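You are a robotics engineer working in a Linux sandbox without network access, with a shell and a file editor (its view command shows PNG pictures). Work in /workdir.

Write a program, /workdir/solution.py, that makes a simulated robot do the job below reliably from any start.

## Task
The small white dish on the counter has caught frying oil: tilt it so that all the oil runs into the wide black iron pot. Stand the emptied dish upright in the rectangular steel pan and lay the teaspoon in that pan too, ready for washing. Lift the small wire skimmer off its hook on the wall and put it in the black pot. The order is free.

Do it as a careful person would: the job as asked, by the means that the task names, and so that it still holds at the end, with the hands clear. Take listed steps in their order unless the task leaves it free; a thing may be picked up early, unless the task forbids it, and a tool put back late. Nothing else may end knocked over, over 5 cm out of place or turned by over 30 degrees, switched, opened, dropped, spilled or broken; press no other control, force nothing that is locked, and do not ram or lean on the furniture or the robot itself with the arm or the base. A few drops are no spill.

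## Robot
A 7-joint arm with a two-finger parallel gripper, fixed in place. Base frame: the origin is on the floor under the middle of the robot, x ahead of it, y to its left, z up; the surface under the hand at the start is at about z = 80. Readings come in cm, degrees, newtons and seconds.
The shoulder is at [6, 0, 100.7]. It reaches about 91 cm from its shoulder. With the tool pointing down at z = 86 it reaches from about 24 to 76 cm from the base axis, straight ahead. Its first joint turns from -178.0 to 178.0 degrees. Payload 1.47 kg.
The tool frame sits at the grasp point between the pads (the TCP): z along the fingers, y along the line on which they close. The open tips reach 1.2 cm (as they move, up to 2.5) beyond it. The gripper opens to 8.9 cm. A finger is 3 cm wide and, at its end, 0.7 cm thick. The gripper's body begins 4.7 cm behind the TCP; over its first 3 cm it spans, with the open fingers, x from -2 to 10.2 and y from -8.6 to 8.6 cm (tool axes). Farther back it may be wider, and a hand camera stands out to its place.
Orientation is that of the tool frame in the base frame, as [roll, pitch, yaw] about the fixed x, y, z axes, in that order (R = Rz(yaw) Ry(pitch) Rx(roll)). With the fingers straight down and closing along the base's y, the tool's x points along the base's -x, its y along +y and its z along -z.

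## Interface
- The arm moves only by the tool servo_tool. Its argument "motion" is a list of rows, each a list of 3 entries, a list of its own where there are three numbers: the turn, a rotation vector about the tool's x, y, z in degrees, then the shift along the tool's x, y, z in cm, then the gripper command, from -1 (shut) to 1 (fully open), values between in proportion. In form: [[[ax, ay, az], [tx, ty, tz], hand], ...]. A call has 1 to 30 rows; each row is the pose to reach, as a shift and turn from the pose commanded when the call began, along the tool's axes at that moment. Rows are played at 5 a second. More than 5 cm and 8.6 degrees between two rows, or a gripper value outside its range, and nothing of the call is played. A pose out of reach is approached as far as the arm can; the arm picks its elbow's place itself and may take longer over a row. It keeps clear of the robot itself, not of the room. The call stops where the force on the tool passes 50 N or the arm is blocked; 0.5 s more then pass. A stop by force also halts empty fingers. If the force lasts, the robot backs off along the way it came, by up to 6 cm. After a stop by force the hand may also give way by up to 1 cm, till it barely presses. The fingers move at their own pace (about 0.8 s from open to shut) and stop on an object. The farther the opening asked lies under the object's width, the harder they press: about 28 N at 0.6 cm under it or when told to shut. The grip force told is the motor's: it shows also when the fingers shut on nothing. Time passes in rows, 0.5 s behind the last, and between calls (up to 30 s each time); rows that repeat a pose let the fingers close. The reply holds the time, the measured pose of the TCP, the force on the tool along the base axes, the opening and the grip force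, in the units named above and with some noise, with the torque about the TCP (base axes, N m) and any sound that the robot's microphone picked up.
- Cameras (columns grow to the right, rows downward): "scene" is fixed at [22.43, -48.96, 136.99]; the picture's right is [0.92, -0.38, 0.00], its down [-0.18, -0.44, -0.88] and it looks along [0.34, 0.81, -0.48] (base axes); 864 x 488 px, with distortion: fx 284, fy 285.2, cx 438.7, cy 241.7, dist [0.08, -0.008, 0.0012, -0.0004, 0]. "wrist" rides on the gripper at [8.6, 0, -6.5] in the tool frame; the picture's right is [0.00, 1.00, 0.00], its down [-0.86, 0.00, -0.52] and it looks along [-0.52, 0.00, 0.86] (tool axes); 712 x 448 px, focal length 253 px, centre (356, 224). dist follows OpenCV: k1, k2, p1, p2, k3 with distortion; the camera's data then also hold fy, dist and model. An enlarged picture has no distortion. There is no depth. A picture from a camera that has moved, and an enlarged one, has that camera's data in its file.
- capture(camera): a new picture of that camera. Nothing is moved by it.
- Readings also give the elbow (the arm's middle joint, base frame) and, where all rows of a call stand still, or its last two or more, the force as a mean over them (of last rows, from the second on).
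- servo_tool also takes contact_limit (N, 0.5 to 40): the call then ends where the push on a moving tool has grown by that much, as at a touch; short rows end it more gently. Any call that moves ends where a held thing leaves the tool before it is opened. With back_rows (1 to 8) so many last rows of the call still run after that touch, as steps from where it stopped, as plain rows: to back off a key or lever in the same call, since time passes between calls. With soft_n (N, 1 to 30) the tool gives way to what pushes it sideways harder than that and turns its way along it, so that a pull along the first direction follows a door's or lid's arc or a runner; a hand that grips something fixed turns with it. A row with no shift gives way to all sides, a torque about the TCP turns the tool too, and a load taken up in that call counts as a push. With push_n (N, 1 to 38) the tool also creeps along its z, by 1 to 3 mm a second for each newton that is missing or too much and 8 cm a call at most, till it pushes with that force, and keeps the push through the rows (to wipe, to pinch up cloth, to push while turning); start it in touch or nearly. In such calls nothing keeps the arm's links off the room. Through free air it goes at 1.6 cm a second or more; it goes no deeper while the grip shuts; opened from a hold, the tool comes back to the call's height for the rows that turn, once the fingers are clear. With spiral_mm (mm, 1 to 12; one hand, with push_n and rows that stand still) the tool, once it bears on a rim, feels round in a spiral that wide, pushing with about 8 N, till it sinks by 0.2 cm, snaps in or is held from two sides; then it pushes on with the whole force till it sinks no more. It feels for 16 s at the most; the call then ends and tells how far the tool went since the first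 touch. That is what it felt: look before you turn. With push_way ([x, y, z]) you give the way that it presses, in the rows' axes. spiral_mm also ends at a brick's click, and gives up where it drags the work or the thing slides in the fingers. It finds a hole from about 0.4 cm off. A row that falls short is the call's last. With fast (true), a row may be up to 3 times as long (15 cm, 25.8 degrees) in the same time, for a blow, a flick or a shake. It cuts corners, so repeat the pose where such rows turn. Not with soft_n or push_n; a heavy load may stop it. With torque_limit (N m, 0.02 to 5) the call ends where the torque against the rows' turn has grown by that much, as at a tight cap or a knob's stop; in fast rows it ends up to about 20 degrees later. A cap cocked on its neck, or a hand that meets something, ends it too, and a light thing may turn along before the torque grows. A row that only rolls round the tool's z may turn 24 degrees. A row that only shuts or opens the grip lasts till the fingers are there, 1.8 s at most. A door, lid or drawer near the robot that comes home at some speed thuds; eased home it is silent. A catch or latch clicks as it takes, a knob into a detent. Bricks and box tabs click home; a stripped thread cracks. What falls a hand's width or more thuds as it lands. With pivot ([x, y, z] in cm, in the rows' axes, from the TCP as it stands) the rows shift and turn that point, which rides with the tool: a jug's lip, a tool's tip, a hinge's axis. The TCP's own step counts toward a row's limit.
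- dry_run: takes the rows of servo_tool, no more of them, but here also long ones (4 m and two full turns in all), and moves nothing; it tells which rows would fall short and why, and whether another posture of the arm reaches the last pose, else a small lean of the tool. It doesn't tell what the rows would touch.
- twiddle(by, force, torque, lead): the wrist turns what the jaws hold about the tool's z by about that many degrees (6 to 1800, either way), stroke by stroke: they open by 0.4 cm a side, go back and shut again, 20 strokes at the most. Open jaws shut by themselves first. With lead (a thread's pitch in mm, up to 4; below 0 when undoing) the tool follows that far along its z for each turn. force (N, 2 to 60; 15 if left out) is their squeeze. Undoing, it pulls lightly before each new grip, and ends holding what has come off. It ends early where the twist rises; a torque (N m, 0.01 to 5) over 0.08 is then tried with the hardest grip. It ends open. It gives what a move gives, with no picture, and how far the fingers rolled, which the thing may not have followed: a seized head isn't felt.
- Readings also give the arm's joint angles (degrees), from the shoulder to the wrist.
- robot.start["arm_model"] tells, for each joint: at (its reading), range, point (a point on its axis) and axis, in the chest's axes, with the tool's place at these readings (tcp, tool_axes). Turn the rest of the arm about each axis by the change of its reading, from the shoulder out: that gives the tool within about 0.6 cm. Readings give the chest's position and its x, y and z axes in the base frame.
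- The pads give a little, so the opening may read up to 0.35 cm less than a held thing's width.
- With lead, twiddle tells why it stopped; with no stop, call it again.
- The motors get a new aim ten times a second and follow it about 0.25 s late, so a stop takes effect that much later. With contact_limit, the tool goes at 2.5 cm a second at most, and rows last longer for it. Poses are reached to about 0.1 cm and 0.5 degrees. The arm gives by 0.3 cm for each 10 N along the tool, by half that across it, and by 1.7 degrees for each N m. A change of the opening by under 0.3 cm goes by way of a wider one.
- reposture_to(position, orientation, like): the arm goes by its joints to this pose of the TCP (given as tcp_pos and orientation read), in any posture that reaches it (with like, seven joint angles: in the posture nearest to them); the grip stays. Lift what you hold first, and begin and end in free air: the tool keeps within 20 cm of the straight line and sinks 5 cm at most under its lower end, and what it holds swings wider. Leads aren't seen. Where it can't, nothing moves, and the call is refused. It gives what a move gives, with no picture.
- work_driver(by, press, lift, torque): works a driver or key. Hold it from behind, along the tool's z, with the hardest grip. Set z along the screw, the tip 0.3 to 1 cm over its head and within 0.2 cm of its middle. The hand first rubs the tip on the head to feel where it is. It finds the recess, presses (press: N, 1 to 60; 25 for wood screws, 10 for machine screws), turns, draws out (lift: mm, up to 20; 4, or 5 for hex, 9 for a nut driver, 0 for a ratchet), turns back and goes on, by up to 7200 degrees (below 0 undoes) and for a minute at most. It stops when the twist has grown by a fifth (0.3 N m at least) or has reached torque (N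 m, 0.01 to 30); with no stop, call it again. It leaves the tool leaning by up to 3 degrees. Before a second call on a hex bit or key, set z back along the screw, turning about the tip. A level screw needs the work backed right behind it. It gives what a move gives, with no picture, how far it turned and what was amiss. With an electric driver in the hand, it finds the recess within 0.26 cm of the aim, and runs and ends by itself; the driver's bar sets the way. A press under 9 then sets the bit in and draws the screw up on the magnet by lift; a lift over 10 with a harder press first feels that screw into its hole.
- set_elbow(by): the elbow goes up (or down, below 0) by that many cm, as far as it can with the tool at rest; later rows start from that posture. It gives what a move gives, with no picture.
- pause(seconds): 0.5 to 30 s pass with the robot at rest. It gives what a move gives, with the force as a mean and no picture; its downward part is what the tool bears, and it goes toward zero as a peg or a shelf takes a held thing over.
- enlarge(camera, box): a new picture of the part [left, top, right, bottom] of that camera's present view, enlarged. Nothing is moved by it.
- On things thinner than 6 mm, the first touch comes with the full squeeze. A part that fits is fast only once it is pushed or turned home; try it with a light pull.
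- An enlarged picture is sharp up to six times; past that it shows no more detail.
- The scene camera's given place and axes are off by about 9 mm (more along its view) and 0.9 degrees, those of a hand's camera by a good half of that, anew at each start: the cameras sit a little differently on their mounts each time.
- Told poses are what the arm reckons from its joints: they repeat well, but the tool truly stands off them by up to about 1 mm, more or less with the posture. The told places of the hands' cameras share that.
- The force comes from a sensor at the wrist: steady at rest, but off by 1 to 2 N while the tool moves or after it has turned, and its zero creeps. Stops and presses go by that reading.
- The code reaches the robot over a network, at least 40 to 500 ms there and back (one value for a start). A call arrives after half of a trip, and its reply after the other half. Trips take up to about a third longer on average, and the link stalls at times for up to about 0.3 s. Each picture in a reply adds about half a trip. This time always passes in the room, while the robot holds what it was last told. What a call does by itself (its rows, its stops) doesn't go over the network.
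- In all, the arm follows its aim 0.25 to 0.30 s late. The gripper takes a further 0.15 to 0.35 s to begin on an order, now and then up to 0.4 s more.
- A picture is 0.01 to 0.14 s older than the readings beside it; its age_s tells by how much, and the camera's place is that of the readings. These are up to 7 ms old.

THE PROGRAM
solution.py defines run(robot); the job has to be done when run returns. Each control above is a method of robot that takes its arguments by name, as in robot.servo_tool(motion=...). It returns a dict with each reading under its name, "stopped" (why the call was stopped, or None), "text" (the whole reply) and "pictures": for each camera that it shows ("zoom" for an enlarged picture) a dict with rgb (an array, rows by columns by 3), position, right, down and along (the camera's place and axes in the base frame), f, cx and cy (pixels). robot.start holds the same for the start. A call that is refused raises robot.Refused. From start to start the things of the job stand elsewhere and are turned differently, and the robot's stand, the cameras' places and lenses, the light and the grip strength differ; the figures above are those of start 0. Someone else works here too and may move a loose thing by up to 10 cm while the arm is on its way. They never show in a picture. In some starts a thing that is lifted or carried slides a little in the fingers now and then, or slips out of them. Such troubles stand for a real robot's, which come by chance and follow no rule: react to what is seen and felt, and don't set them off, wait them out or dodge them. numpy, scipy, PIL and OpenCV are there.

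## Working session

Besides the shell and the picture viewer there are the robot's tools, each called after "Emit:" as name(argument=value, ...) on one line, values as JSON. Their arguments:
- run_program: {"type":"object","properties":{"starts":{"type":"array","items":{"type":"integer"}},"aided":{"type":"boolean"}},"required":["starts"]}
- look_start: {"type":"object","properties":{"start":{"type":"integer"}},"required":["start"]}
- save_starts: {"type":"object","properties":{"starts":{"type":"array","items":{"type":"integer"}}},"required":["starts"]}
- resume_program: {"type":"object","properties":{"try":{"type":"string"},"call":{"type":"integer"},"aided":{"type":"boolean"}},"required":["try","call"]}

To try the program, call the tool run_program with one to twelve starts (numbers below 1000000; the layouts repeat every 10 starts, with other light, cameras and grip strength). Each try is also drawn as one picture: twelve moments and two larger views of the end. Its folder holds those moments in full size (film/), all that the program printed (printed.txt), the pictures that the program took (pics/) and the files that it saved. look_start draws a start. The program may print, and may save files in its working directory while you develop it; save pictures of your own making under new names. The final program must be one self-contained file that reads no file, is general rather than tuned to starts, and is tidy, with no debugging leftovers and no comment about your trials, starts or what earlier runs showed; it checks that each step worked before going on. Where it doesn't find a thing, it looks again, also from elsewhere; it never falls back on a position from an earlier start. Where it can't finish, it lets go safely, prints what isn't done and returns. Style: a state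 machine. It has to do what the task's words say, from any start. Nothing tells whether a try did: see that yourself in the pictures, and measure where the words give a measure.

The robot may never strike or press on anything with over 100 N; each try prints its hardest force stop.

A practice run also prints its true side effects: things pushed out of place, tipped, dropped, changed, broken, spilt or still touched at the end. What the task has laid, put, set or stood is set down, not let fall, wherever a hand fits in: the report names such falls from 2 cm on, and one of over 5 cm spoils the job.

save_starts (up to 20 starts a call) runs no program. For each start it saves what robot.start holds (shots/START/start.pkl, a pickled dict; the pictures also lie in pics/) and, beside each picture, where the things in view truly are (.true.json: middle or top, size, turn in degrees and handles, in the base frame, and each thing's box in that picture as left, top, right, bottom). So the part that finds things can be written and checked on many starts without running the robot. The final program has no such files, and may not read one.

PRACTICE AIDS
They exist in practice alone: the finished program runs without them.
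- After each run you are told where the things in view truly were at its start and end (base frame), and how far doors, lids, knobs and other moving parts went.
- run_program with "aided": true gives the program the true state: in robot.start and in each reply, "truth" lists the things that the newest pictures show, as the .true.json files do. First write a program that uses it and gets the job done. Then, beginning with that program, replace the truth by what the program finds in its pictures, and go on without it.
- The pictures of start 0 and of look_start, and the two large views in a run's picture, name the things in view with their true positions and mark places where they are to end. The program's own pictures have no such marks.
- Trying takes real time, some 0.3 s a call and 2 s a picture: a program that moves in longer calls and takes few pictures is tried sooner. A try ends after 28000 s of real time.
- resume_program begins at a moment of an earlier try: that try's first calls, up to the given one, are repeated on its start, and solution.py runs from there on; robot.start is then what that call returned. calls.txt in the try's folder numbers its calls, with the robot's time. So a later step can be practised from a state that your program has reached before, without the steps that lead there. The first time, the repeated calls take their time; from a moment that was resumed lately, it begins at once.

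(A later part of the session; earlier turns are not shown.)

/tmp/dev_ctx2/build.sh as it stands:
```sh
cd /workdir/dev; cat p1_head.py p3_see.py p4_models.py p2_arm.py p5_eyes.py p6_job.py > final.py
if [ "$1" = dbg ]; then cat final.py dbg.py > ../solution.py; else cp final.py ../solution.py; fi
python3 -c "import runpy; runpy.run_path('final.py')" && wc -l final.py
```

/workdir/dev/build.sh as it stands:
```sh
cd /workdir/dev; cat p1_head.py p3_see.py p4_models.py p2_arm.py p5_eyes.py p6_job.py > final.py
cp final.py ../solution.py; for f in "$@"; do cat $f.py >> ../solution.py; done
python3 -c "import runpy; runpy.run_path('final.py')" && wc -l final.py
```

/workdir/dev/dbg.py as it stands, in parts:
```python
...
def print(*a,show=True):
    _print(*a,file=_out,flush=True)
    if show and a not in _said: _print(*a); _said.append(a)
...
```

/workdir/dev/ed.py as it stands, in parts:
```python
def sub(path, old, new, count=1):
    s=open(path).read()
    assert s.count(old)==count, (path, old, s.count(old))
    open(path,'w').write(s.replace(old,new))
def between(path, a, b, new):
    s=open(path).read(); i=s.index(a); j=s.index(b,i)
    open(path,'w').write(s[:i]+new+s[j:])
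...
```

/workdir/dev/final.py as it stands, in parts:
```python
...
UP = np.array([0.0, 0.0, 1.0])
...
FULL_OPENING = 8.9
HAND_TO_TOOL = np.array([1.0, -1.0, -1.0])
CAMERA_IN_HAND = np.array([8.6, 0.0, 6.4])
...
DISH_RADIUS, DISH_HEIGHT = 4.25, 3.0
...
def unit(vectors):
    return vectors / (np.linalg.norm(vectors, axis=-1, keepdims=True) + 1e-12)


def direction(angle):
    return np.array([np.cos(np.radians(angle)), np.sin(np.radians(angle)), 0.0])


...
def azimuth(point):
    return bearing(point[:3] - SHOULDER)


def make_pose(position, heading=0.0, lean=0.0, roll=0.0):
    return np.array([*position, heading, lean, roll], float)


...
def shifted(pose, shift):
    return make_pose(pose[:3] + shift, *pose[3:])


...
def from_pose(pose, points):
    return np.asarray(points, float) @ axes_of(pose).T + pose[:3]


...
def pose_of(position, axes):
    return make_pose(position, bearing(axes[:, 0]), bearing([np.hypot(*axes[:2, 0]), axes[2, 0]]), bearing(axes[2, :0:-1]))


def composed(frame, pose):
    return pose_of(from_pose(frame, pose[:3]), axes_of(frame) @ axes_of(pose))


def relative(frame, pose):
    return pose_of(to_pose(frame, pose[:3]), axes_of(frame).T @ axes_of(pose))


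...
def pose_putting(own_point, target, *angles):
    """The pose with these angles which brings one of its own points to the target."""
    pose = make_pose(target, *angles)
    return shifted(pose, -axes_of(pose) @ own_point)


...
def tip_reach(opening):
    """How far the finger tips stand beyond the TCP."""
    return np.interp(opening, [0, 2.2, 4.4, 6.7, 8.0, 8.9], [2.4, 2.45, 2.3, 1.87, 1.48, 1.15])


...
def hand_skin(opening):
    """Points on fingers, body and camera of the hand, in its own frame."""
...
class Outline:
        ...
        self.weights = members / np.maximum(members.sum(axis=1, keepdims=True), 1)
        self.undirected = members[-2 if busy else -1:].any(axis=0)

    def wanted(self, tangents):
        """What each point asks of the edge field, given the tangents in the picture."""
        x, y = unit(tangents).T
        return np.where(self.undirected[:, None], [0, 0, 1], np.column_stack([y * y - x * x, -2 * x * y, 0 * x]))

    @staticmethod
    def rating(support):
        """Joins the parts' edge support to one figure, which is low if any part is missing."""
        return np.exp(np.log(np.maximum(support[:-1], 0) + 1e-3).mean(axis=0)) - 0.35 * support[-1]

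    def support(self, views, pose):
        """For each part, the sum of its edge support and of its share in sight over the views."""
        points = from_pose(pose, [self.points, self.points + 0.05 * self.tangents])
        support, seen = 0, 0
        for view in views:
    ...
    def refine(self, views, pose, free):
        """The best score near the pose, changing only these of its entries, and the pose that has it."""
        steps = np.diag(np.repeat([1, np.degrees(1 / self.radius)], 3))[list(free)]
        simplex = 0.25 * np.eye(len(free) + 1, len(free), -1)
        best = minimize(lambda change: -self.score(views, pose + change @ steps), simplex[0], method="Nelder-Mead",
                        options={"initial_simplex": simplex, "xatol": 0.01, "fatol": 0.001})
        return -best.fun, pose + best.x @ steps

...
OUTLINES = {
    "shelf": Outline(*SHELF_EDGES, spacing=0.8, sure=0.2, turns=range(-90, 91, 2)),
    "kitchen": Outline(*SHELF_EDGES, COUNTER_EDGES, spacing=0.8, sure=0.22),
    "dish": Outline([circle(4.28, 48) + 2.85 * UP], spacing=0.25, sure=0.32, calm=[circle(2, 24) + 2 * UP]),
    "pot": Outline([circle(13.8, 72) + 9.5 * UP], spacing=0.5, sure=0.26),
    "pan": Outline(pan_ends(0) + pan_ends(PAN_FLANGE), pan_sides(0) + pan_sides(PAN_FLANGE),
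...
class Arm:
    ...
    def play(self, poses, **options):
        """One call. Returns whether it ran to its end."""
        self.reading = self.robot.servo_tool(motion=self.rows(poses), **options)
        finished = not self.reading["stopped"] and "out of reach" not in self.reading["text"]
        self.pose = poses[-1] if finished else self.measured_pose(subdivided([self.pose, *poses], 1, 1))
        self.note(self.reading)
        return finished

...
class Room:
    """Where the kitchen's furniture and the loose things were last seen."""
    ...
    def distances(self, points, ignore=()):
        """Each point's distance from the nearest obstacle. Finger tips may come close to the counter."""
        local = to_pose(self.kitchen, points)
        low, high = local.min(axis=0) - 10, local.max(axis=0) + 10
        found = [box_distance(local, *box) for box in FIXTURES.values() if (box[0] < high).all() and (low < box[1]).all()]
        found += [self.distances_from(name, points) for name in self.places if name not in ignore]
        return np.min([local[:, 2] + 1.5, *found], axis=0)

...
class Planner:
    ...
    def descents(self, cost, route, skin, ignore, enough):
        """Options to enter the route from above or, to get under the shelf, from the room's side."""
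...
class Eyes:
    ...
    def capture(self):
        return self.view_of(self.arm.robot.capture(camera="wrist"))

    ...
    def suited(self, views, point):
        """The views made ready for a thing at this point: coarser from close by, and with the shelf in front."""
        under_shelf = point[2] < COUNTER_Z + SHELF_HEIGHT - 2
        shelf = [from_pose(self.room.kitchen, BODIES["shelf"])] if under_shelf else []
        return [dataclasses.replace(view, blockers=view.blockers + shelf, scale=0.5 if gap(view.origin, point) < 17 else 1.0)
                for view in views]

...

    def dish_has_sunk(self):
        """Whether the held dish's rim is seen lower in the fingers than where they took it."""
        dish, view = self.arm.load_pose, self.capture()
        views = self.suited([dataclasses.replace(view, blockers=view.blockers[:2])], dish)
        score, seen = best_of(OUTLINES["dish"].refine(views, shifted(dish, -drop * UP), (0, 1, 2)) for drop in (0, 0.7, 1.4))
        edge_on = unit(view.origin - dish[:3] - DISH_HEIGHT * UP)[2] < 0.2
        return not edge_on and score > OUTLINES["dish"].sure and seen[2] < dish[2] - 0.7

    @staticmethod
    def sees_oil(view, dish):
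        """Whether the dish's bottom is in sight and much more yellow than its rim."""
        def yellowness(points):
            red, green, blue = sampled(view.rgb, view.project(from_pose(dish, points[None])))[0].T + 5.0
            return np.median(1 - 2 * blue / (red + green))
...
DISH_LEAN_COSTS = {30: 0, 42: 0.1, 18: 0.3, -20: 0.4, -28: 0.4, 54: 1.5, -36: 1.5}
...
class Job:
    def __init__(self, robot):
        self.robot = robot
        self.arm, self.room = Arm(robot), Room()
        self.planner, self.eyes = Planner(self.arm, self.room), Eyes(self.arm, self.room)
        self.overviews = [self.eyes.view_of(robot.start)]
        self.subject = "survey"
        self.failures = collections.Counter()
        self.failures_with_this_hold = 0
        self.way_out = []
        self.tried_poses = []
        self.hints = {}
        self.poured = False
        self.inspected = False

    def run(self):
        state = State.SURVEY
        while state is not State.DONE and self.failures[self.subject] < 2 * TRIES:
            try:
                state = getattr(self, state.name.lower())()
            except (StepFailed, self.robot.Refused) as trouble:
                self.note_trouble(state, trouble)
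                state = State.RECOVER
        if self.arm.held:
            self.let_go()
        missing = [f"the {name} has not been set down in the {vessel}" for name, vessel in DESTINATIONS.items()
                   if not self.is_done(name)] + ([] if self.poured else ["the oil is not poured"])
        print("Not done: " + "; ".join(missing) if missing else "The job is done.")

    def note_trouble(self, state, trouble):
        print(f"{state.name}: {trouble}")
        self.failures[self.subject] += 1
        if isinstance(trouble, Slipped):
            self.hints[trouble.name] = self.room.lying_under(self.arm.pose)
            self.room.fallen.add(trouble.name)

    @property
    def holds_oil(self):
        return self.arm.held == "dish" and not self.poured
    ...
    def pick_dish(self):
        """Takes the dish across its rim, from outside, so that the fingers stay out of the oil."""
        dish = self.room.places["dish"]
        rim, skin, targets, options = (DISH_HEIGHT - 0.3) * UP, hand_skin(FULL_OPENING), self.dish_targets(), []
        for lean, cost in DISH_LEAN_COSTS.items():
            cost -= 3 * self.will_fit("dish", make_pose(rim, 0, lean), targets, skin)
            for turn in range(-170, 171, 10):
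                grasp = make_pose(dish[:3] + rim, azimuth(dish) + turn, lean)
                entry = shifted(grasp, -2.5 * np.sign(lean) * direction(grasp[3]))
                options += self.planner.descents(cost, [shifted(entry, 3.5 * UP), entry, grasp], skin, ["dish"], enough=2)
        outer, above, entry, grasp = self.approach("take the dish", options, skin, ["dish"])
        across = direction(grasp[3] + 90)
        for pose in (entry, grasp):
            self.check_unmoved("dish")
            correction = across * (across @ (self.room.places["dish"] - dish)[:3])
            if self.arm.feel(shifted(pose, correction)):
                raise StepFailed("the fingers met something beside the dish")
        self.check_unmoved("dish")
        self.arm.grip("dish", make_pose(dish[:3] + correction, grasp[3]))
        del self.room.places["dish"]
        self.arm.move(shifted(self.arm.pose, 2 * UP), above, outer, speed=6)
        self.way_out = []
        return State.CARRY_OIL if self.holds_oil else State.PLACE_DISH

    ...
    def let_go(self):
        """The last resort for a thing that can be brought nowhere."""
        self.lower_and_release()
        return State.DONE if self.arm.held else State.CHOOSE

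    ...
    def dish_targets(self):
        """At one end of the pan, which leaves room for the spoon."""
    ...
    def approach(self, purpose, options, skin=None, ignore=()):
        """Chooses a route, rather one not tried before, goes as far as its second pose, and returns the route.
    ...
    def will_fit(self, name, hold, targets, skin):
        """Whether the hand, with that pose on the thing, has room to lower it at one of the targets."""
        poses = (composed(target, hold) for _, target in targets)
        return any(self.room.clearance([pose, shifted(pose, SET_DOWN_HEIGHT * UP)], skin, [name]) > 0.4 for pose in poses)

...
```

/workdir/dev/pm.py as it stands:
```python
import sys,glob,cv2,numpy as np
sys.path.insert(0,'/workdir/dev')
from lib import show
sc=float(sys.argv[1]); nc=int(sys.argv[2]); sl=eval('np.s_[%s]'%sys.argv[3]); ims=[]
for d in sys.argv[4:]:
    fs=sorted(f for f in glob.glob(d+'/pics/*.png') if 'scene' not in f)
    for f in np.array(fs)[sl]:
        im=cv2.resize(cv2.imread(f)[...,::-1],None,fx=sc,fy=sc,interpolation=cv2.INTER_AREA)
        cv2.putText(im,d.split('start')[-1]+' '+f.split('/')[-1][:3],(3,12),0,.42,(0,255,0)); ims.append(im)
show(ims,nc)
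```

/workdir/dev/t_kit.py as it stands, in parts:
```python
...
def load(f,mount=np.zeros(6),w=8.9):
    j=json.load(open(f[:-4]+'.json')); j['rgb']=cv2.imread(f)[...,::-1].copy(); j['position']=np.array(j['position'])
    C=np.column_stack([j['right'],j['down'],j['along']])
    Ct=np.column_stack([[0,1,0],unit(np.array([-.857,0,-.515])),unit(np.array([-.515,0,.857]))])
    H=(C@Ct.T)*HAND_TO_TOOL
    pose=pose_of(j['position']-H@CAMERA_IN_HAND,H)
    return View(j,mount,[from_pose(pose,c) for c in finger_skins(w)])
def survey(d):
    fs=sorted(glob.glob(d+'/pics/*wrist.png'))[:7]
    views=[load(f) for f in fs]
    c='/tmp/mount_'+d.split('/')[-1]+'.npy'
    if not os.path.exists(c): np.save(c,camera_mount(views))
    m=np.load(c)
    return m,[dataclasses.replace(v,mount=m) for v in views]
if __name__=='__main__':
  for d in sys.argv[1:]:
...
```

```bash
cd /workdir/dev; cp final.py old/final_v020.py; python3 - <<'EOF'
from ed import *
between(J, '''        """Takes the dish across its rim''', '''        outer, above, entry, grasp = self.approach("take the dish"''', '''        """Takes the dish across its rim, from outside, so that the fingers stay out of the oil.

        The pads' lowest corners go to the dish's middle, just over the counter, which gives the deepest hold.
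        """
        dish, depth = self.room.places["dish"], 0.45 * UP
        skin, targets, options = hand_skin(FULL_OPENING), self.dish_targets(), []
        for lean, cost in DISH_LEAN_COSTS.items():
            corner = [-1.5 * np.sign(lean), 0, -tip_reach(2 * DISH_RADIUS)]
            cost -= 3 * self.will_fit("dish", pose_putting(corner, depth, 0, lean), targets, skin)
            for turn in range(-170, 171, 10):
                grasp = pose_putting(corner, dish[:3] + depth, azimuth(dish) + turn, lean)
                entry = shifted(grasp, -3 * np.sign(lean) * direction(grasp[3]))
                options += self.planner.descents(cost, [shifted(entry, 3.8 * UP), entry, grasp], skin, ["dish"], enough=2)
''')
sub(J, '''        self.poured = False
        self.inspected = False
''', '''        self.poured = False
        self.may_have_spilt = False
        self.inspected = False
''')
sub(J, '''            self.let_go()
        missing = [''', '''            self.let_go()
        self.report()

    def report(self):
        missing = [''')
sub(J, '''        print("Not done: " + "; ".join(missing) if missing else "The job is done.")
''', '''        print("Not done: " + "; ".join(missing) if missing else "All steps are done.")
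        if self.may_have_spilt:
            print("The dish slipped while it held oil, so some of the oil may have been spilt.")
''')
sub(J, '''            self.room.fallen.add(trouble.name)

''', '''            self.room.fallen.add(trouble.name)
            self.may_have_spilt |= trouble.name == "dish" and not self.poured

''')
EOF
cat ed.py; cd ..; bash dev/build.sh; grep -n -A22 "def pick_dish" solution.py; md5sum solution.py
```

```text
def sub(path, old, new, count=1):
    s=open(path).read()
    assert s.count(old)==count, (path, old, s.count(old))
    open(path,'w').write(s.replace(old,new))
def between(path, a, b, new):
    s=open(path).read(); i=s.index(a); j=s.index(b,i)
    open(path,'w').write(s[:i]+new+s[j:])
H,A,S,M,E,J,D=('/workdir/dev/'+n+'.py' for n in 'p1_head p2_arm p3_see p4_models p5_eyes p6_job dbg'.split())
1484 final.py
1078:    def pick_dish(self):
1079-        """Takes the dish across its rim, from outside, so that the fingers stay out of the oil.
1080-
1081-        The pads' lowest corners go to the dish's middle, just over the counter, which gives the deepest hold.
1082-        """
1083-        dish, depth = self.room.places["dish"], 0.45 * UP
1084-        skin, targets, options = hand_skin(FULL_OPENING), self.dish_targets(), []
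1085-        for lean, cost in DISH_LEAN_COSTS.items():
1086-            corner = [-1.5 * np.sign(lean), 0, -tip_reach(2 * DISH_RADIUS)]
1087-            cost -= 3 * self.will_fit("dish", pose_putting(corner, depth, 0, lean), targets, skin)
1088-            for turn in range(-170, 171, 10):
1089-                grasp = pose_putting(corner, dish[:3] + depth, azimuth(dish) + turn, lean)
1090-                entry = shifted(grasp, -3 * np.sign(lean) * direction(grasp[3]))
1091-                options += self.planner.descents(cost, [shifted(entry, 3.8 * UP), entry, grasp], skin, ["dish"], enough=2)
1092-        outer, above, entry, grasp = self.approach("take the dish", options, skin, ["dish"])
1093-        across = direction(grasp[3] + 90)
1094-        for pose in (entry, grasp):
1095-            self.check_unmoved("dish")
1096-            correction = across * (across @ (self.room.places["dish"] - dish)[:3])
1097-            if self.arm.feel(shifted(pose, correction)):
1098-                raise StepFailed("the fingers met something beside the dish")
1099-        self.check_unmoved("dish")
1100-        self.arm.grip("dish", make_pose(dish[:3] + correction, grasp[3]))
6651ae935d0098c2b211e34a8c0f7f84  solution.py
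```

```bash
cd /workdir/dev; python3 - <<'EOF'
from ed import *
sub(J, 'dish, depth = self.room.places["dish"], 0.45 * UP', 'dish, spare = self.room.places["dish"], 0.45 * UP')
sub(J, 'pose_putting(corner, depth, 0, lean)', 'pose_putting(corner, spare, 0, lean)')
sub(J, 'dish[:3] + depth, azimuth', 'dish[:3] + spare, azimuth')
EOF
cd ..; bash dev/build.sh; md5sum solution.py
```

```text
1484 final.py
2474d16ebc434f5771a9d9fe20dd3ae1  solution.py
```

Emit:
run_program(starts=[200,201,202,203,204,205,206,207,208,209])

```text
start 200: the program ran to its end; ended at 326 s after 188 calls; force stops 0; side effects: none; picture: runs/024_start200/film.png
truly, at the start (base frame, cm): dip dish middle [47.0, 20.0, 81.5], turned -90.0 degrees; iron pot middle [60.5, 2.5, 84.8], turned 0.0 degrees; steel pan middle [41.8, 39.0, 82.0], turned -25.0 degrees; teaspoon middle [31.8, 12.1, 80.7], turned -10.0 degrees; small skimmer middle [84.1, 25.0, 130.6], turned -90.0 degrees; dial middle [32.0, -6.0, 84.8], turned to 0.0 degrees (shut 0.0, open 355.0); kitchen timer middle [32.0, -6.0, 81.7], turned -90.0 degrees
truly, at the end (base frame, cm): dip dish middle [36.2, 41.7, 81.9], turned -160.0 degrees; iron pot middle [60.5, 2.5, 84.8], turned 0.0 degrees; steel pan middle [41.8, 39.0, 82.0], turned -25.0 degrees; teaspoon middle [45.0, 37.4, 81.1], turned 10.0 degrees; small skimmer middle [61.1, 2.5, 84.8], turned -75.0 degrees; dial middle [32.0, -6.0, 84.8], turned to 0.0 degrees (shut 0.0, open 355.0); kitchen timer middle [32.0, -6.0, 81.7], turned -90.0 degrees
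truly, parts that move: dial turns from 0 (shut) to 355 (open) degrees: 0 at the start, 0 to 0 on the way, 0 at the end; left fryer power button slides from 0 (shut) to 4 (open) mm: -0 at the start, -0 to -0 on the way, -0 at the end
CARRY_OIL: the dish has slipped
All steps are done.
The dish slipped while it held oil, so some of the oil may have been spilt.

start 201: the program ran to its end; ended at 360 s after 189 calls; force stops 0; side effects: none; picture: runs/024_start201/film.png
truly, at the start (base frame, cm): dip dish middle [35.3, -0.8, 81.5], turned 5.0 degrees; iron pot middle [62.2, -4.7, 84.8], turned 156.0 degrees; steel pan middle [51.8, 31.2, 82.0], turned 90.0 degrees; teaspoon middle [26.0, 21.9, 80.7], turned -70.0 degrees; small skimmer middle [84.1, 15.0, 130.6], turned -90.0 degrees; dial middle [32.0, -16.0, 84.8], turned to 0.0 degrees (shut 0.0, open 355.0)
truly, at the end (base frame, cm): dip dish middle [51.9, 24.6, 81.9], turned -39.0 degrees; iron pot middle [62.2, -4.7, 84.8], turned 156.0 degrees; steel pan middle [51.8, 31.2, 82.0], turned 90.0 degrees; teaspoon middle [51.5, 34.8, 81.1], turned -122.0 degrees; small skimmer middle [62.9, -4.7, 84.8], turned -90.0 degrees; dial middle [32.0, -16.0, 84.8], turned to 0.0 degrees (shut 0.0, open 355.0); kitchen timer middle [32.0, -16.0, 81.7], turned -90.0 degrees
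truly, parts that move: dial turns from 0 (shut) to 355 (open) degrees: 0 at the start, 0 to 0 on the way, 0 at the end; left fryer power button slides from 0 (shut) to 4 (open) mm: -0 at the start, -0 to -0 on the way, -0 at the end
CARRY_OIL: the dish has slipped
All steps are done.
The dish slipped while it held oil, so some of the oil may have been spilt.

start 202: the program ran to its end; ended at 384 s after 188 calls; force stops 0; side effects: none; picture: runs/024_start202/film.png
truly, at the start (base frame, cm): dip dish middle [27.2, 7.3, 81.5], turned -126.0 degrees; iron pot middle [60.5, -2.5, 84.8], turned 0.0 degrees; steel pan middle [48.9, 37.6, 82.0], turned -13.0 degrees; teaspoon middle [28.2, 21.7, 80.7], turned 107.0 degrees; small skimmer middle [84.1, 20.0, 130.6], turned -90.0 degrees; dial middle [32.0, -11.0, 84.8], turned to 0.0 degrees (shut 0.0, open 355.0); kitchen timer middle [32.0, -11.0, 81.7], turned -90.0 degrees
truly, at the end (base frame, cm): dip dish middle [42.5, 38.9, 81.9], turned -6.0 degrees; iron pot middle [60.5, -2.5, 84.8], turned 0.0 degrees; steel pan middle [48.9, 37.6, 82.0], turned -13.0 degrees; teaspoon middle [52.3, 36.9, 81.1], turned 130.0 degrees; small skimmer middle [61.1, -2.4, 84.7], turned -90.0 degrees; dial middle [32.0, -11.0, 84.8], turned to 0.0 degrees (shut 0.0, open 355.0); kitchen timer middle [32.0, -11.0, 81.7], turned -90.0 degrees
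truly, parts that move: dial turns from 0 (shut) to 355 (open) degrees: 0 at the start, 0 to 0 on the way, 0 at the end; left fryer power button slides from 0 (shut) to 4 (open) mm: -0 at the start, -0 to -0 on the way, -0 at the end
CARRY_OIL: the dish has slipped
All steps are done.
The dish slipped while it held oil, so some of the oil may have been spilt.

start 203: the program ran to its end; ended at 312 s after 147 calls; force stops 0; side effects: none; picture: runs/024_start203/film.png
truly, at the start (base frame, cm): dip dish middle [47.0, 5.0, 81.5], turned -90.0 degrees; iron pot middle [60.5, -12.5, 84.8], turned 0.0 degrees; steel pan middle [37.6, 24.6, 82.0], turned -1.0 degrees; teaspoon middle [28.4, -3.9, 80.7], turned 20.0 degrees; small skimmer middle [84.1, 10.0, 130.6], turned -90.0 degrees; dial middle [32.0, -21.0, 84.8], turned to 0.0 degrees (shut 0.0, open 355.0)
truly, at the end (base frame, cm): dip dish middle [43.9, 24.7, 81.9], turned 93.0 degrees; iron pot middle [60.5, -12.5, 84.8], turned 0.0 degrees; steel pan middle [37.6, 24.6, 82.0], turned -1.0 degrees; teaspoon middle [33.7, 24.7, 81.1], turned 34.0 degrees; small skimmer middle [61.1, -12.5, 84.9], turned -105.0 degrees; dial middle [32.0, -21.0, 84.8], turned to 0.0 degrees (shut 0.0, open 355.0)
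truly, parts that move: dial turns from 0 (shut) to 355 (open) degrees: 0 at the start, 0 to 0 on the way, 0 at the end; left fryer power button slides from 0 (shut) to 4 (open) mm: -0 at the start, -0 to -0 on the way, -0 at the end
All steps are done.

start 204: the program ran to its end; ended at 280 s after 147 calls; force stops 0; side effects: none; picture: runs/024_start204/film.png
truly, at the start (base frame, cm): dip dish middle [47.0, 10.0, 81.5], turned -90.0 degrees; iron pot middle [60.5, -7.5, 84.8], turned 0.0 degrees; steel pan middle [34.8, 30.2, 82.0], turned 39.0 degrees; teaspoon middle [30.2, 2.9, 80.7], turned -170.0 degrees; small skimmer middle [84.1, 15.0, 130.6], turned -90.0 degrees; dial middle [32.0, -16.0, 84.8], turned to 0.0 degrees (shut 0.0, open 355.0)
truly, at the end (base frame, cm): dip dish middle [30.8, 27.1, 81.9], turned -74.0 degrees; iron pot middle [60.5, -7.5, 84.8], turned 0.0 degrees; steel pan middle [34.8, 30.2, 82.0], turned 40.0 degrees; teaspoon middle [37.9, 32.8, 81.1], turned -99.0 degrees; small skimmer middle [61.2, -7.4, 84.7], turned -90.0 degrees; dial middle [32.0, -16.0, 84.8], turned to 0.0 degrees (shut 0.0, open 355.0); kitchen timer middle [32.0, -16.0, 81.7], turned -90.0 degrees
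truly, parts that move: dial turns from 0 (shut) to 355 (open) degrees: 0 at the start, 0 to 0 on the way, 0 at the end
All steps are done.

start 205: the program ran to its end; ended at 364 s after 182 calls; force stops 0; side effects: none; picture: runs/024_start205/film.png
truly, at the start (base frame, cm): dip dish middle [58.7, 8.4, 81.5], turned 104.0 degrees; iron pot middle [65.5, -12.5, 84.8], turned 0.0 degrees; steel pan middle [49.5, 29.7, 82.0], turned -3.0 degrees; teaspoon middle [33.6, -7.7, 80.7], turned 79.0 degrees; small skimmer middle [89.1, 10.0, 130.6], turned -90.0 degrees
truly, at the end (base frame, cm): dip dish middle [43.3, 30.1, 81.9], turned 150.0 degrees; iron pot middle [65.5, -12.5, 84.8], turned 0.0 degrees; steel pan middle [49.5, 29.7, 82.0], turned -3.0 degrees; teaspoon middle [53.6, 29.6, 81.1], turned -147.0 degrees; small skimmer middle [66.3, -12.6, 84.9], turned -104.0 degrees; dial middle [37.0, -21.0, 84.8], turned to 0.0 degrees (shut 0.0, open 355.0)
truly, parts that move: dial turns from 0 (shut) to 355 (open) degrees: 0 at the start, 0 to 0 on the way, 0 at the end; left fryer power button slides from 0 (shut) to 4 (open) mm: -0 at the start, -0 to -0 on the way, -0 at the end; left fryer thermostat turns from 0 (shut) to 270 (open) degrees: 0 at the start, 0 to 0 on the way, 0 at the end
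PICK_SPOON: the spoon has slipped
All steps are done.

start 206: the program ran to its end; ended at 280 s after 147 calls; force stops 0; side effects: none; picture: runs/024_start206/film.png
truly, at the start (base frame, cm): dip dish middle [40.8, -12.8, 81.5], turned 8.0 degrees; iron pot middle [41.0, -44.5, 84.8], turned -45.0 degrees; steel pan middle [51.9, 3.5, 82.0], turned 145.0 degrees; teaspoon middle [29.5, -19.7, 80.7], turned 176.0 degrees; small skimmer middle [73.6, -45.4, 130.6], turned -135.0 degrees
truly, at the end (base frame, cm): dip dish middle [46.7, 7.3, 81.9], turned 18.0 degrees; iron pot middle [41.0, -44.5, 84.8], turned -45.0 degrees; steel pan middle [51.9, 3.5, 82.0], turned 145.0 degrees; teaspoon middle [55.4, 1.3, 81.1], turned -179.0 degrees; small skimmer middle [41.5, -44.9, 84.7], turned -134.0 degrees; dial middle [14.8, -30.4, 84.8], turned to 0.0 degrees (shut 0.0, open 355.0); kitchen timer middle [14.8, -30.4, 81.7], turned -135.0 degrees
truly, parts that move: dial turns from 0 (shut) to 355 (open) degrees: 0 at the start, 0 to 0 on the way, 0 at the end
All steps are done.

start 207: the program ran to its end; ended at 277 s after 146 calls; force stops 0; side effects: none; picture: runs/024_start207/film.png
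truly, at the start (base frame, cm): dip dish middle [52.0, 5.0, 81.5], turned -90.0 degrees; iron pot middle [65.5, -12.5, 84.8], turned 0.0 degrees; steel pan middle [46.7, 23.9, 82.0], turned 0.0 degrees; teaspoon middle [34.2, -1.8, 80.7], turned 179.0 degrees; small skimmer middle [89.1, 10.0, 130.6], turned -90.0 degrees; dial middle [37.0, -21.0, 84.8], turned to 0.0 degrees (shut 0.0, open 355.0)
truly, at the end (base frame, cm): dip dish middle [40.3, 23.8, 81.9], turned -77.0 degrees; iron pot middle [65.5, -12.5, 84.8], turned 0.0 degrees; steel pan middle [46.7, 23.9, 82.0], turned 0.0 degrees; teaspoon middle [50.7, 23.8, 81.1], turned -145.0 degrees; small skimmer middle [66.1, -12.9, 85.0], turned -105.0 degrees; dial middle [37.0, -21.0, 84.8], turned to 0.0 degrees (shut 0.0, open 355.0)
truly, parts that move: dial turns from 0 (shut) to 355 (open) degrees: 0 at the start, 0 to 0 on the way, 0 at the end
All steps are done.

start 208: the program ran to its end; ended at 300 s after 152 calls; force stops 0; side effects: none; picture: runs/024_start208/film.png
truly, at the start (base frame, cm): dip dish middle [47.0, 15.0, 81.5], turned -90.0 degrees; iron pot middle [60.5, -2.5, 84.8], turned 0.0 degrees; steel pan middle [35.0, 32.1, 82.0], turned -171.0 degrees; teaspoon middle [31.6, 9.8, 80.7], turned -147.0 degrees; small skimmer middle [84.1, 20.0, 130.6], turned -90.0 degrees; dial middle [32.0, -11.0, 84.8], turned to 0.0 degrees (shut 0.0, open 355.0)
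truly, at the end (base frame, cm): dip dish middle [41.5, 33.1, 81.9], turned 83.0 degrees; iron pot middle [52.9, -3.3, 84.8], turned 3.0 degrees; steel pan middle [35.0, 32.1, 82.0], turned -171.0 degrees; teaspoon middle [32.2, 31.8, 81.1], turned -133.0 degrees; small skimmer middle [53.0, -4.1, 84.9], turned -166.0 degrees; dial middle [32.0, -11.0, 84.8], turned to 0.0 degrees (shut 0.0, open 355.0); kitchen timer middle [32.0, -11.0, 81.7], turned -90.0 degrees
truly, parts that move: dial turns from 0 (shut) to 355 (open) degrees: 0 at the start, 0 to 0 on the way, 0 at the end
All steps are done.

start 209: the program ran to its end; ended at 282 s after 146 calls; force stops 0; side effects: none; picture: runs/024_start209/film.png
truly, at the start (base frame, cm): dip dish middle [55.9, 25.4, 81.5], turned -2.0 degrees; iron pot middle [60.5, -7.5, 84.8], turned 0.0 degrees; steel pan middle [35.7, 26.7, 82.0], turned 5.0 degrees; teaspoon middle [36.5, 8.2, 80.7], turned 60.0 degrees; small skimmer middle [84.1, 15.0, 130.6], turned -90.0 degrees; dial middle [32.0, -16.0, 84.8], turned to 0.0 degrees (shut 0.0, open 355.0)
truly, at the end (base frame, cm): dip dish middle [42.0, 27.5, 81.9], turned -140.0 degrees; iron pot middle [60.5, -7.5, 84.8], turned 0.0 degrees; steel pan middle [35.7, 26.7, 82.0], turned 5.0 degrees; teaspoon middle [31.7, 26.6, 81.1], turned 41.0 degrees; small skimmer middle [61.3, -7.2, 84.9], turned -89.0 degrees; dial middle [32.0, -16.0, 84.8], turned to 0.0 degrees (shut 0.0, open 355.0); kitchen timer middle [32.0, -16.0, 81.7], turned -90.0 degrees
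truly, parts that move: dial turns from 0 (shut) to 355 (open) degrees: 0 at the start, 0 to 0 on the way, 0 at the end
All steps are done.
```

```bash
cd /workdir; for s in 200 201 202; do sed -n 26,38p runs/024_start$s/calls.txt | sed 's/ s / /; s/servo_tool/sv/' | tr '\n' ';'; echo; done; python3 dev/pm.py 0.55 4 '10:12' runs/024_start20*
```

```text
26 55.0 sv;27 55.1 capture;28 57.1 sv;29 59.3 sv;30 59.6 dry_run;31 59.7 capture;32 62.3 sv;33 63.5 sv;34 65.5 sv;35 69.9 sv;36 70.8 reposture_to;37 71.1 dry_run;38 73.5 sv;
26 57.3 sv;27 57.4 capture;28 59.3 sv;29 61.6 sv;30 62.0 dry_run;31 62.1 capture;32 64.9 sv;33 66.2 sv;34 68.3 sv;35 73.2 sv;36 74.3 reposture_to;37 74.7 dry_run;38 77.2 sv;
26 61.1 sv;27 61.3 capture;28 63.6 sv;29 66.0 sv;30 66.5 dry_run;31 66.7 capture;32 69.6 sv;33 71.0 sv;34 73.1 sv;35 78.0 sv;36 79.4 reposture_to;37 79.9 dry_run;38 82.4 sv;
```

View /tmp/m.png

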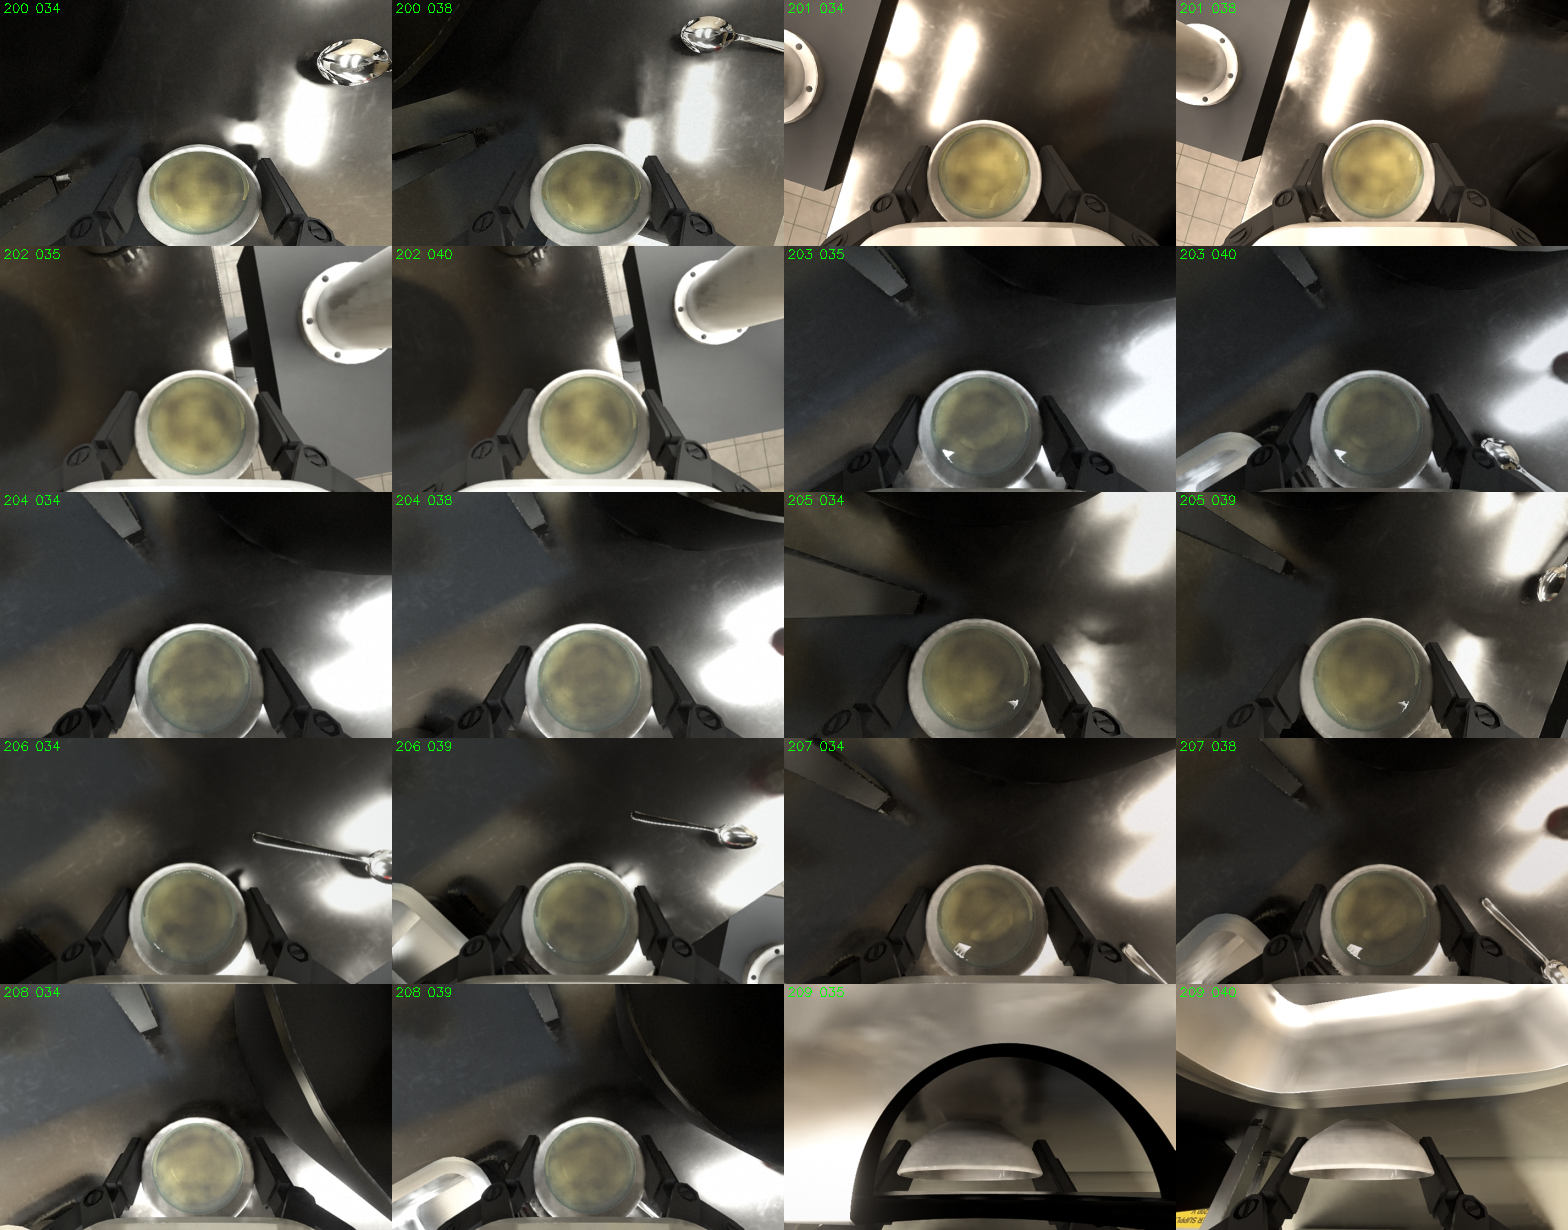

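```bash
cd /workdir; cat > dev/t_sunk.py <<'EOF'
import sys,time; sys.path.insert(0,'/workdir/dev')
from t_kit import *
D={0:(47,20),1:(35.3,-.8),2:(27.2,7.3),3:(47,5),4:(47,10),5:(58.7,8.4),6:(40.8,-12.8),7:(52,5),8:(47,15),9:(55.9,25.4)}
def hand(v):
    j=v.picture; C=np.column_stack([j['right'],j['down'],j['along']])
    Ct=np.column_stack([[0,1,0],unit(np.array([-.857,0,-.515])),unit(np.array([-.515,0,.857]))])
    H=(C@Ct.T)*HAND_TO_TOOL
    return pose_of(j['position']-H@CAMERA_IN_HAND,H)
o=OUTLINES['dish']
def case(d):
    m,_=survey(d); fs=sorted(glob.glob(d+'/pics/*wrist.png'))
    a,b=(dataclasses.replace(load(f,m,w),scale=.5) for f,w in ((fs[10],8.9),(fs[11],8.3)))
    held=relative(hand(a),make_pose([*D[int(d[-1])],80],hand(a)[3]))
    return a,b,composed(hand(a),held),composed(hand(b),held)
if __name__=='__main__':
  for d in sys.argv[1:]:
    a,b,da,db=case(d)
    out=[]
    for drop in (0,.7,1.4,2.1):
        s,p=o.refine([b],shifted(db,-drop*UP),(0,1,2)); out.append(f'{s:.2f} {(p-db)[:3]}')
    flat=[round(float(o.refine([b],shifted(db,h*UP),(0,1))[0]),2) for h in (0,.7,1.4,2.1)]
    print(d[-3:],round(hand(a)[4]),' | '.join(out),flat)
EOF
python3 dev/t_sunk.py runs/024_start20*; grep -l "CARRY_OIL" runs/*/printed.txt
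```

```text
200 18 0.39 [ 0.38  0.24 -0.33] | 0.28 [ 0.05 -0.08 -0.35] | 0.44 [ 0.25  0.5  -1.87] | 0.44 [ 0.25  0.5  -1.88] [0.28, 0.17, 0.12, 0.1]
201 30 0.38 [ 0.17  0.16 -0.01] | 0.34 [-0.24 -0.31 -1.04] | 0.42 [ 0.26  0.25 -1.64] | 0.39 [ 0.25 -0.21 -2.17] [0.38, 0.19, 0.17, 0.12]
202 30 0.34 [ 0.16 -0.08 -0.3 ] | 0.33 [ 0.15 -0.08 -0.29] | 0.39 [ 0.04 -0.11 -1.72] | 0.46 [ 0.06  0.51 -2.46] [0.25, 0.19, 0.17, 0.13]
203 30 0.50 [-0.12  0.22 -0.11] | 0.50 [-0.12  0.23 -0.11] | 0.31 [-0.13  0.18 -1.92] | 0.31 [-0.13  0.19 -1.93] [0.46, 0.29, 0.19, 0.12]
204 30 0.43 [ 0.1   0.3  -0.11] | 0.41 [-0.43  0.36 -0.68] | 0.30 [ 0.09  0.45 -1.88] | 0.30 [ 0.09  0.45 -1.88] [0.42, 0.25, 0.15, 0.13]
205 30 0.39 [ 0.08  0.16 -0.06] | 0.36 [-0.55  0.22 -1.  ] | 0.32 [ 0.3   0.3  -1.96] | 0.33 [-0.22  0.45 -1.9 ] [0.4, 0.18, 0.13, 0.12]
206 30 0.46 [-0.12  0.16 -0.03] | 0.35 [-0.07  0.16 -0.43] | 0.28 [ 0.04  0.18 -1.61] | 0.32 [-0.07  0.2  -2.01] [0.46, 0.22, 0.17, 0.13]
207 30 0.48 [-0.16 -0.15 -0.13] | 0.48 [-0.17 -0.16 -0.14] | 0.48 [-0.17 -0.15 -0.14] | 0.33 [-0.18 -0.14 -2.03] [0.44, 0.27, 0.19, 0.13]
208 30 0.43 [ 0.04  0.13 -0.11] | 0.38 [ 0.01  0.07 -0.45] | 0.30 [-0.09  0.02 -1.79] | 0.31 [-0.03  0.31 -2.04] [0.39, 0.25, 0.15, 0.12]
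209 -28 0.43 [ 0.95 -0.16  0.05] | 0.29 [ 0.92  0.26 -0.99] | 0.22 [-0.14  0.12 -1.26] | 0.03 [-0.29  0.43 -1.65] [0.24, -0.03, 0.03, 0.07]
runs/017_start83/printed.txt
runs/018_start84/printed.txt
runs/018_start87/printed.txt
runs/018_start88/printed.txt
runs/024_start200/printed.txt
runs/024_start201/printed.txt
runs/024_start202/printed.txt
```

```bash
cd /workdir/dev; python3 - <<'EOF'
from ed import *
between(E, '''    def dish_has_sunk(self):''', '''    @staticmethod
    def sees_oil''', '''    def dish_has_sunk(self):
        """Whether the held dish's rim is seen well below where the fingers took it.

        The rim is the highest circle that fits, as the oil's edge looks like a lower one.
        """
        dish, view, outline = self.arm.load_pose, self.capture(), OUTLINES["dish"]
        views = self.suited([dataclasses.replace(view, blockers=view.blockers[:2])], dish)
        fits = (outline.refine(views, shifted(dish, -drop * UP), (0, 1, 2)) for drop in (0, 0.4, 0.8, 1.4, 2))
        drops = [dish[2] - pose[2] for score, pose in fits if score > 0.8 * outline.sure]
        edge_on = unit(view.origin - dish[:3] - DISH_HEIGHT * UP)[2] < 0.2
        return not edge_on and min(drops, default=0) > 1.1

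''')
EOF
cd ..; bash dev/build.sh; cat > /tmp/t7.py <<'EOF'
import sys; sys.path.insert(0,'/workdir/dev')
from t_sunk import *
r=Room(); r.kitchen=make_pose([59.1,7,80]); r.places={'pot':make_pose([60.5,-7.5,80]),'pan':make_pose([35.7,26.7,80],5),'spoon':make_pose([36.5,8.2,80],60)}
for d in ('runs/024_start209','runs/020_start119','runs/022_start11919','runs/019_start109'):
    fs=sorted(glob.glob(d+'/pics/*wrist.png'))
    for f in fs[8:12]:
        h=hand(load(f)); sk=hand_skin(8.9); ds=r.distances(from_pose(h,sk)); print(d[-3:],h,round(ds.min(),2),sk[ds.argmin()])
EOF
python3 /tmp/t7.py
```

```text
1488 final.py
209 [ 53.47  25.77  86.1  177.09 -27.88   0.03] 3.19 [1.5  4.45 0.05]
209 [ 53.55  25.5   82.24 176.75 -28.21  -0.34] 1.58 [1.5  4.45 3.05]
209 [ 56.39  25.35  82.25 177.41 -27.82   0.03] 1.99 [ 8.17 -1.3   7.53]
209 [ 53.5   25.73  86.1  176.94 -27.89   0.01] 3.2 [1.5  4.45 0.05]
119 [ 53.35  25.67  86.26 176.67 -28.5   -0.08] 3.16 [1.5  4.45 0.05]
119 [ 53.34  25.87  82.66 177.03 -28.16   0.02] 1.45 [1.5  4.45 3.05]
119 [ 56.    25.81  82.7  176.99 -28.15   0.01] 2.43 [ 8.17 -1.3   7.53]
119 [ 53.37  25.62  86.15 177.04 -28.17   0.11] 3.15 [1.5  4.45 0.05]
919 [ 53.12  25.48  86.25 177.35 -28.41  -0.01] 3.06 [1.5  4.45 0.05]
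919 [ 53.23  25.51  82.73 176.88 -27.91   0.07] 1.5 [1.5  4.45 3.05]
919 [ 55.61  25.32  82.63 176.87 -27.89   0.08] 2.4 [ 1.5  -5.15 -1.15]
919 [ 53.16  25.46  86.23 177.31 -28.4   -0.08] 3.08 [1.5  4.45 0.05]
109 [ 52.97  25.54  86.26 177.2  -28.3   -0.11] 2.92 [1.5  4.45 0.05]
109 [ 51.09  -6.27 109.45  -7.8   14.64  -0.27] 18.34 [-1.5   5.15 -1.15]
109 [ 26.07  27.2  109.46  -2.94  15.22  -0.  ] 24.05 [-1.5   4.45 -1.15]
109 [ 46.83  25.91 100.48  -2.94  14.59   0.2 ] 10.64 [ 1.5   5.15 -1.15]
```

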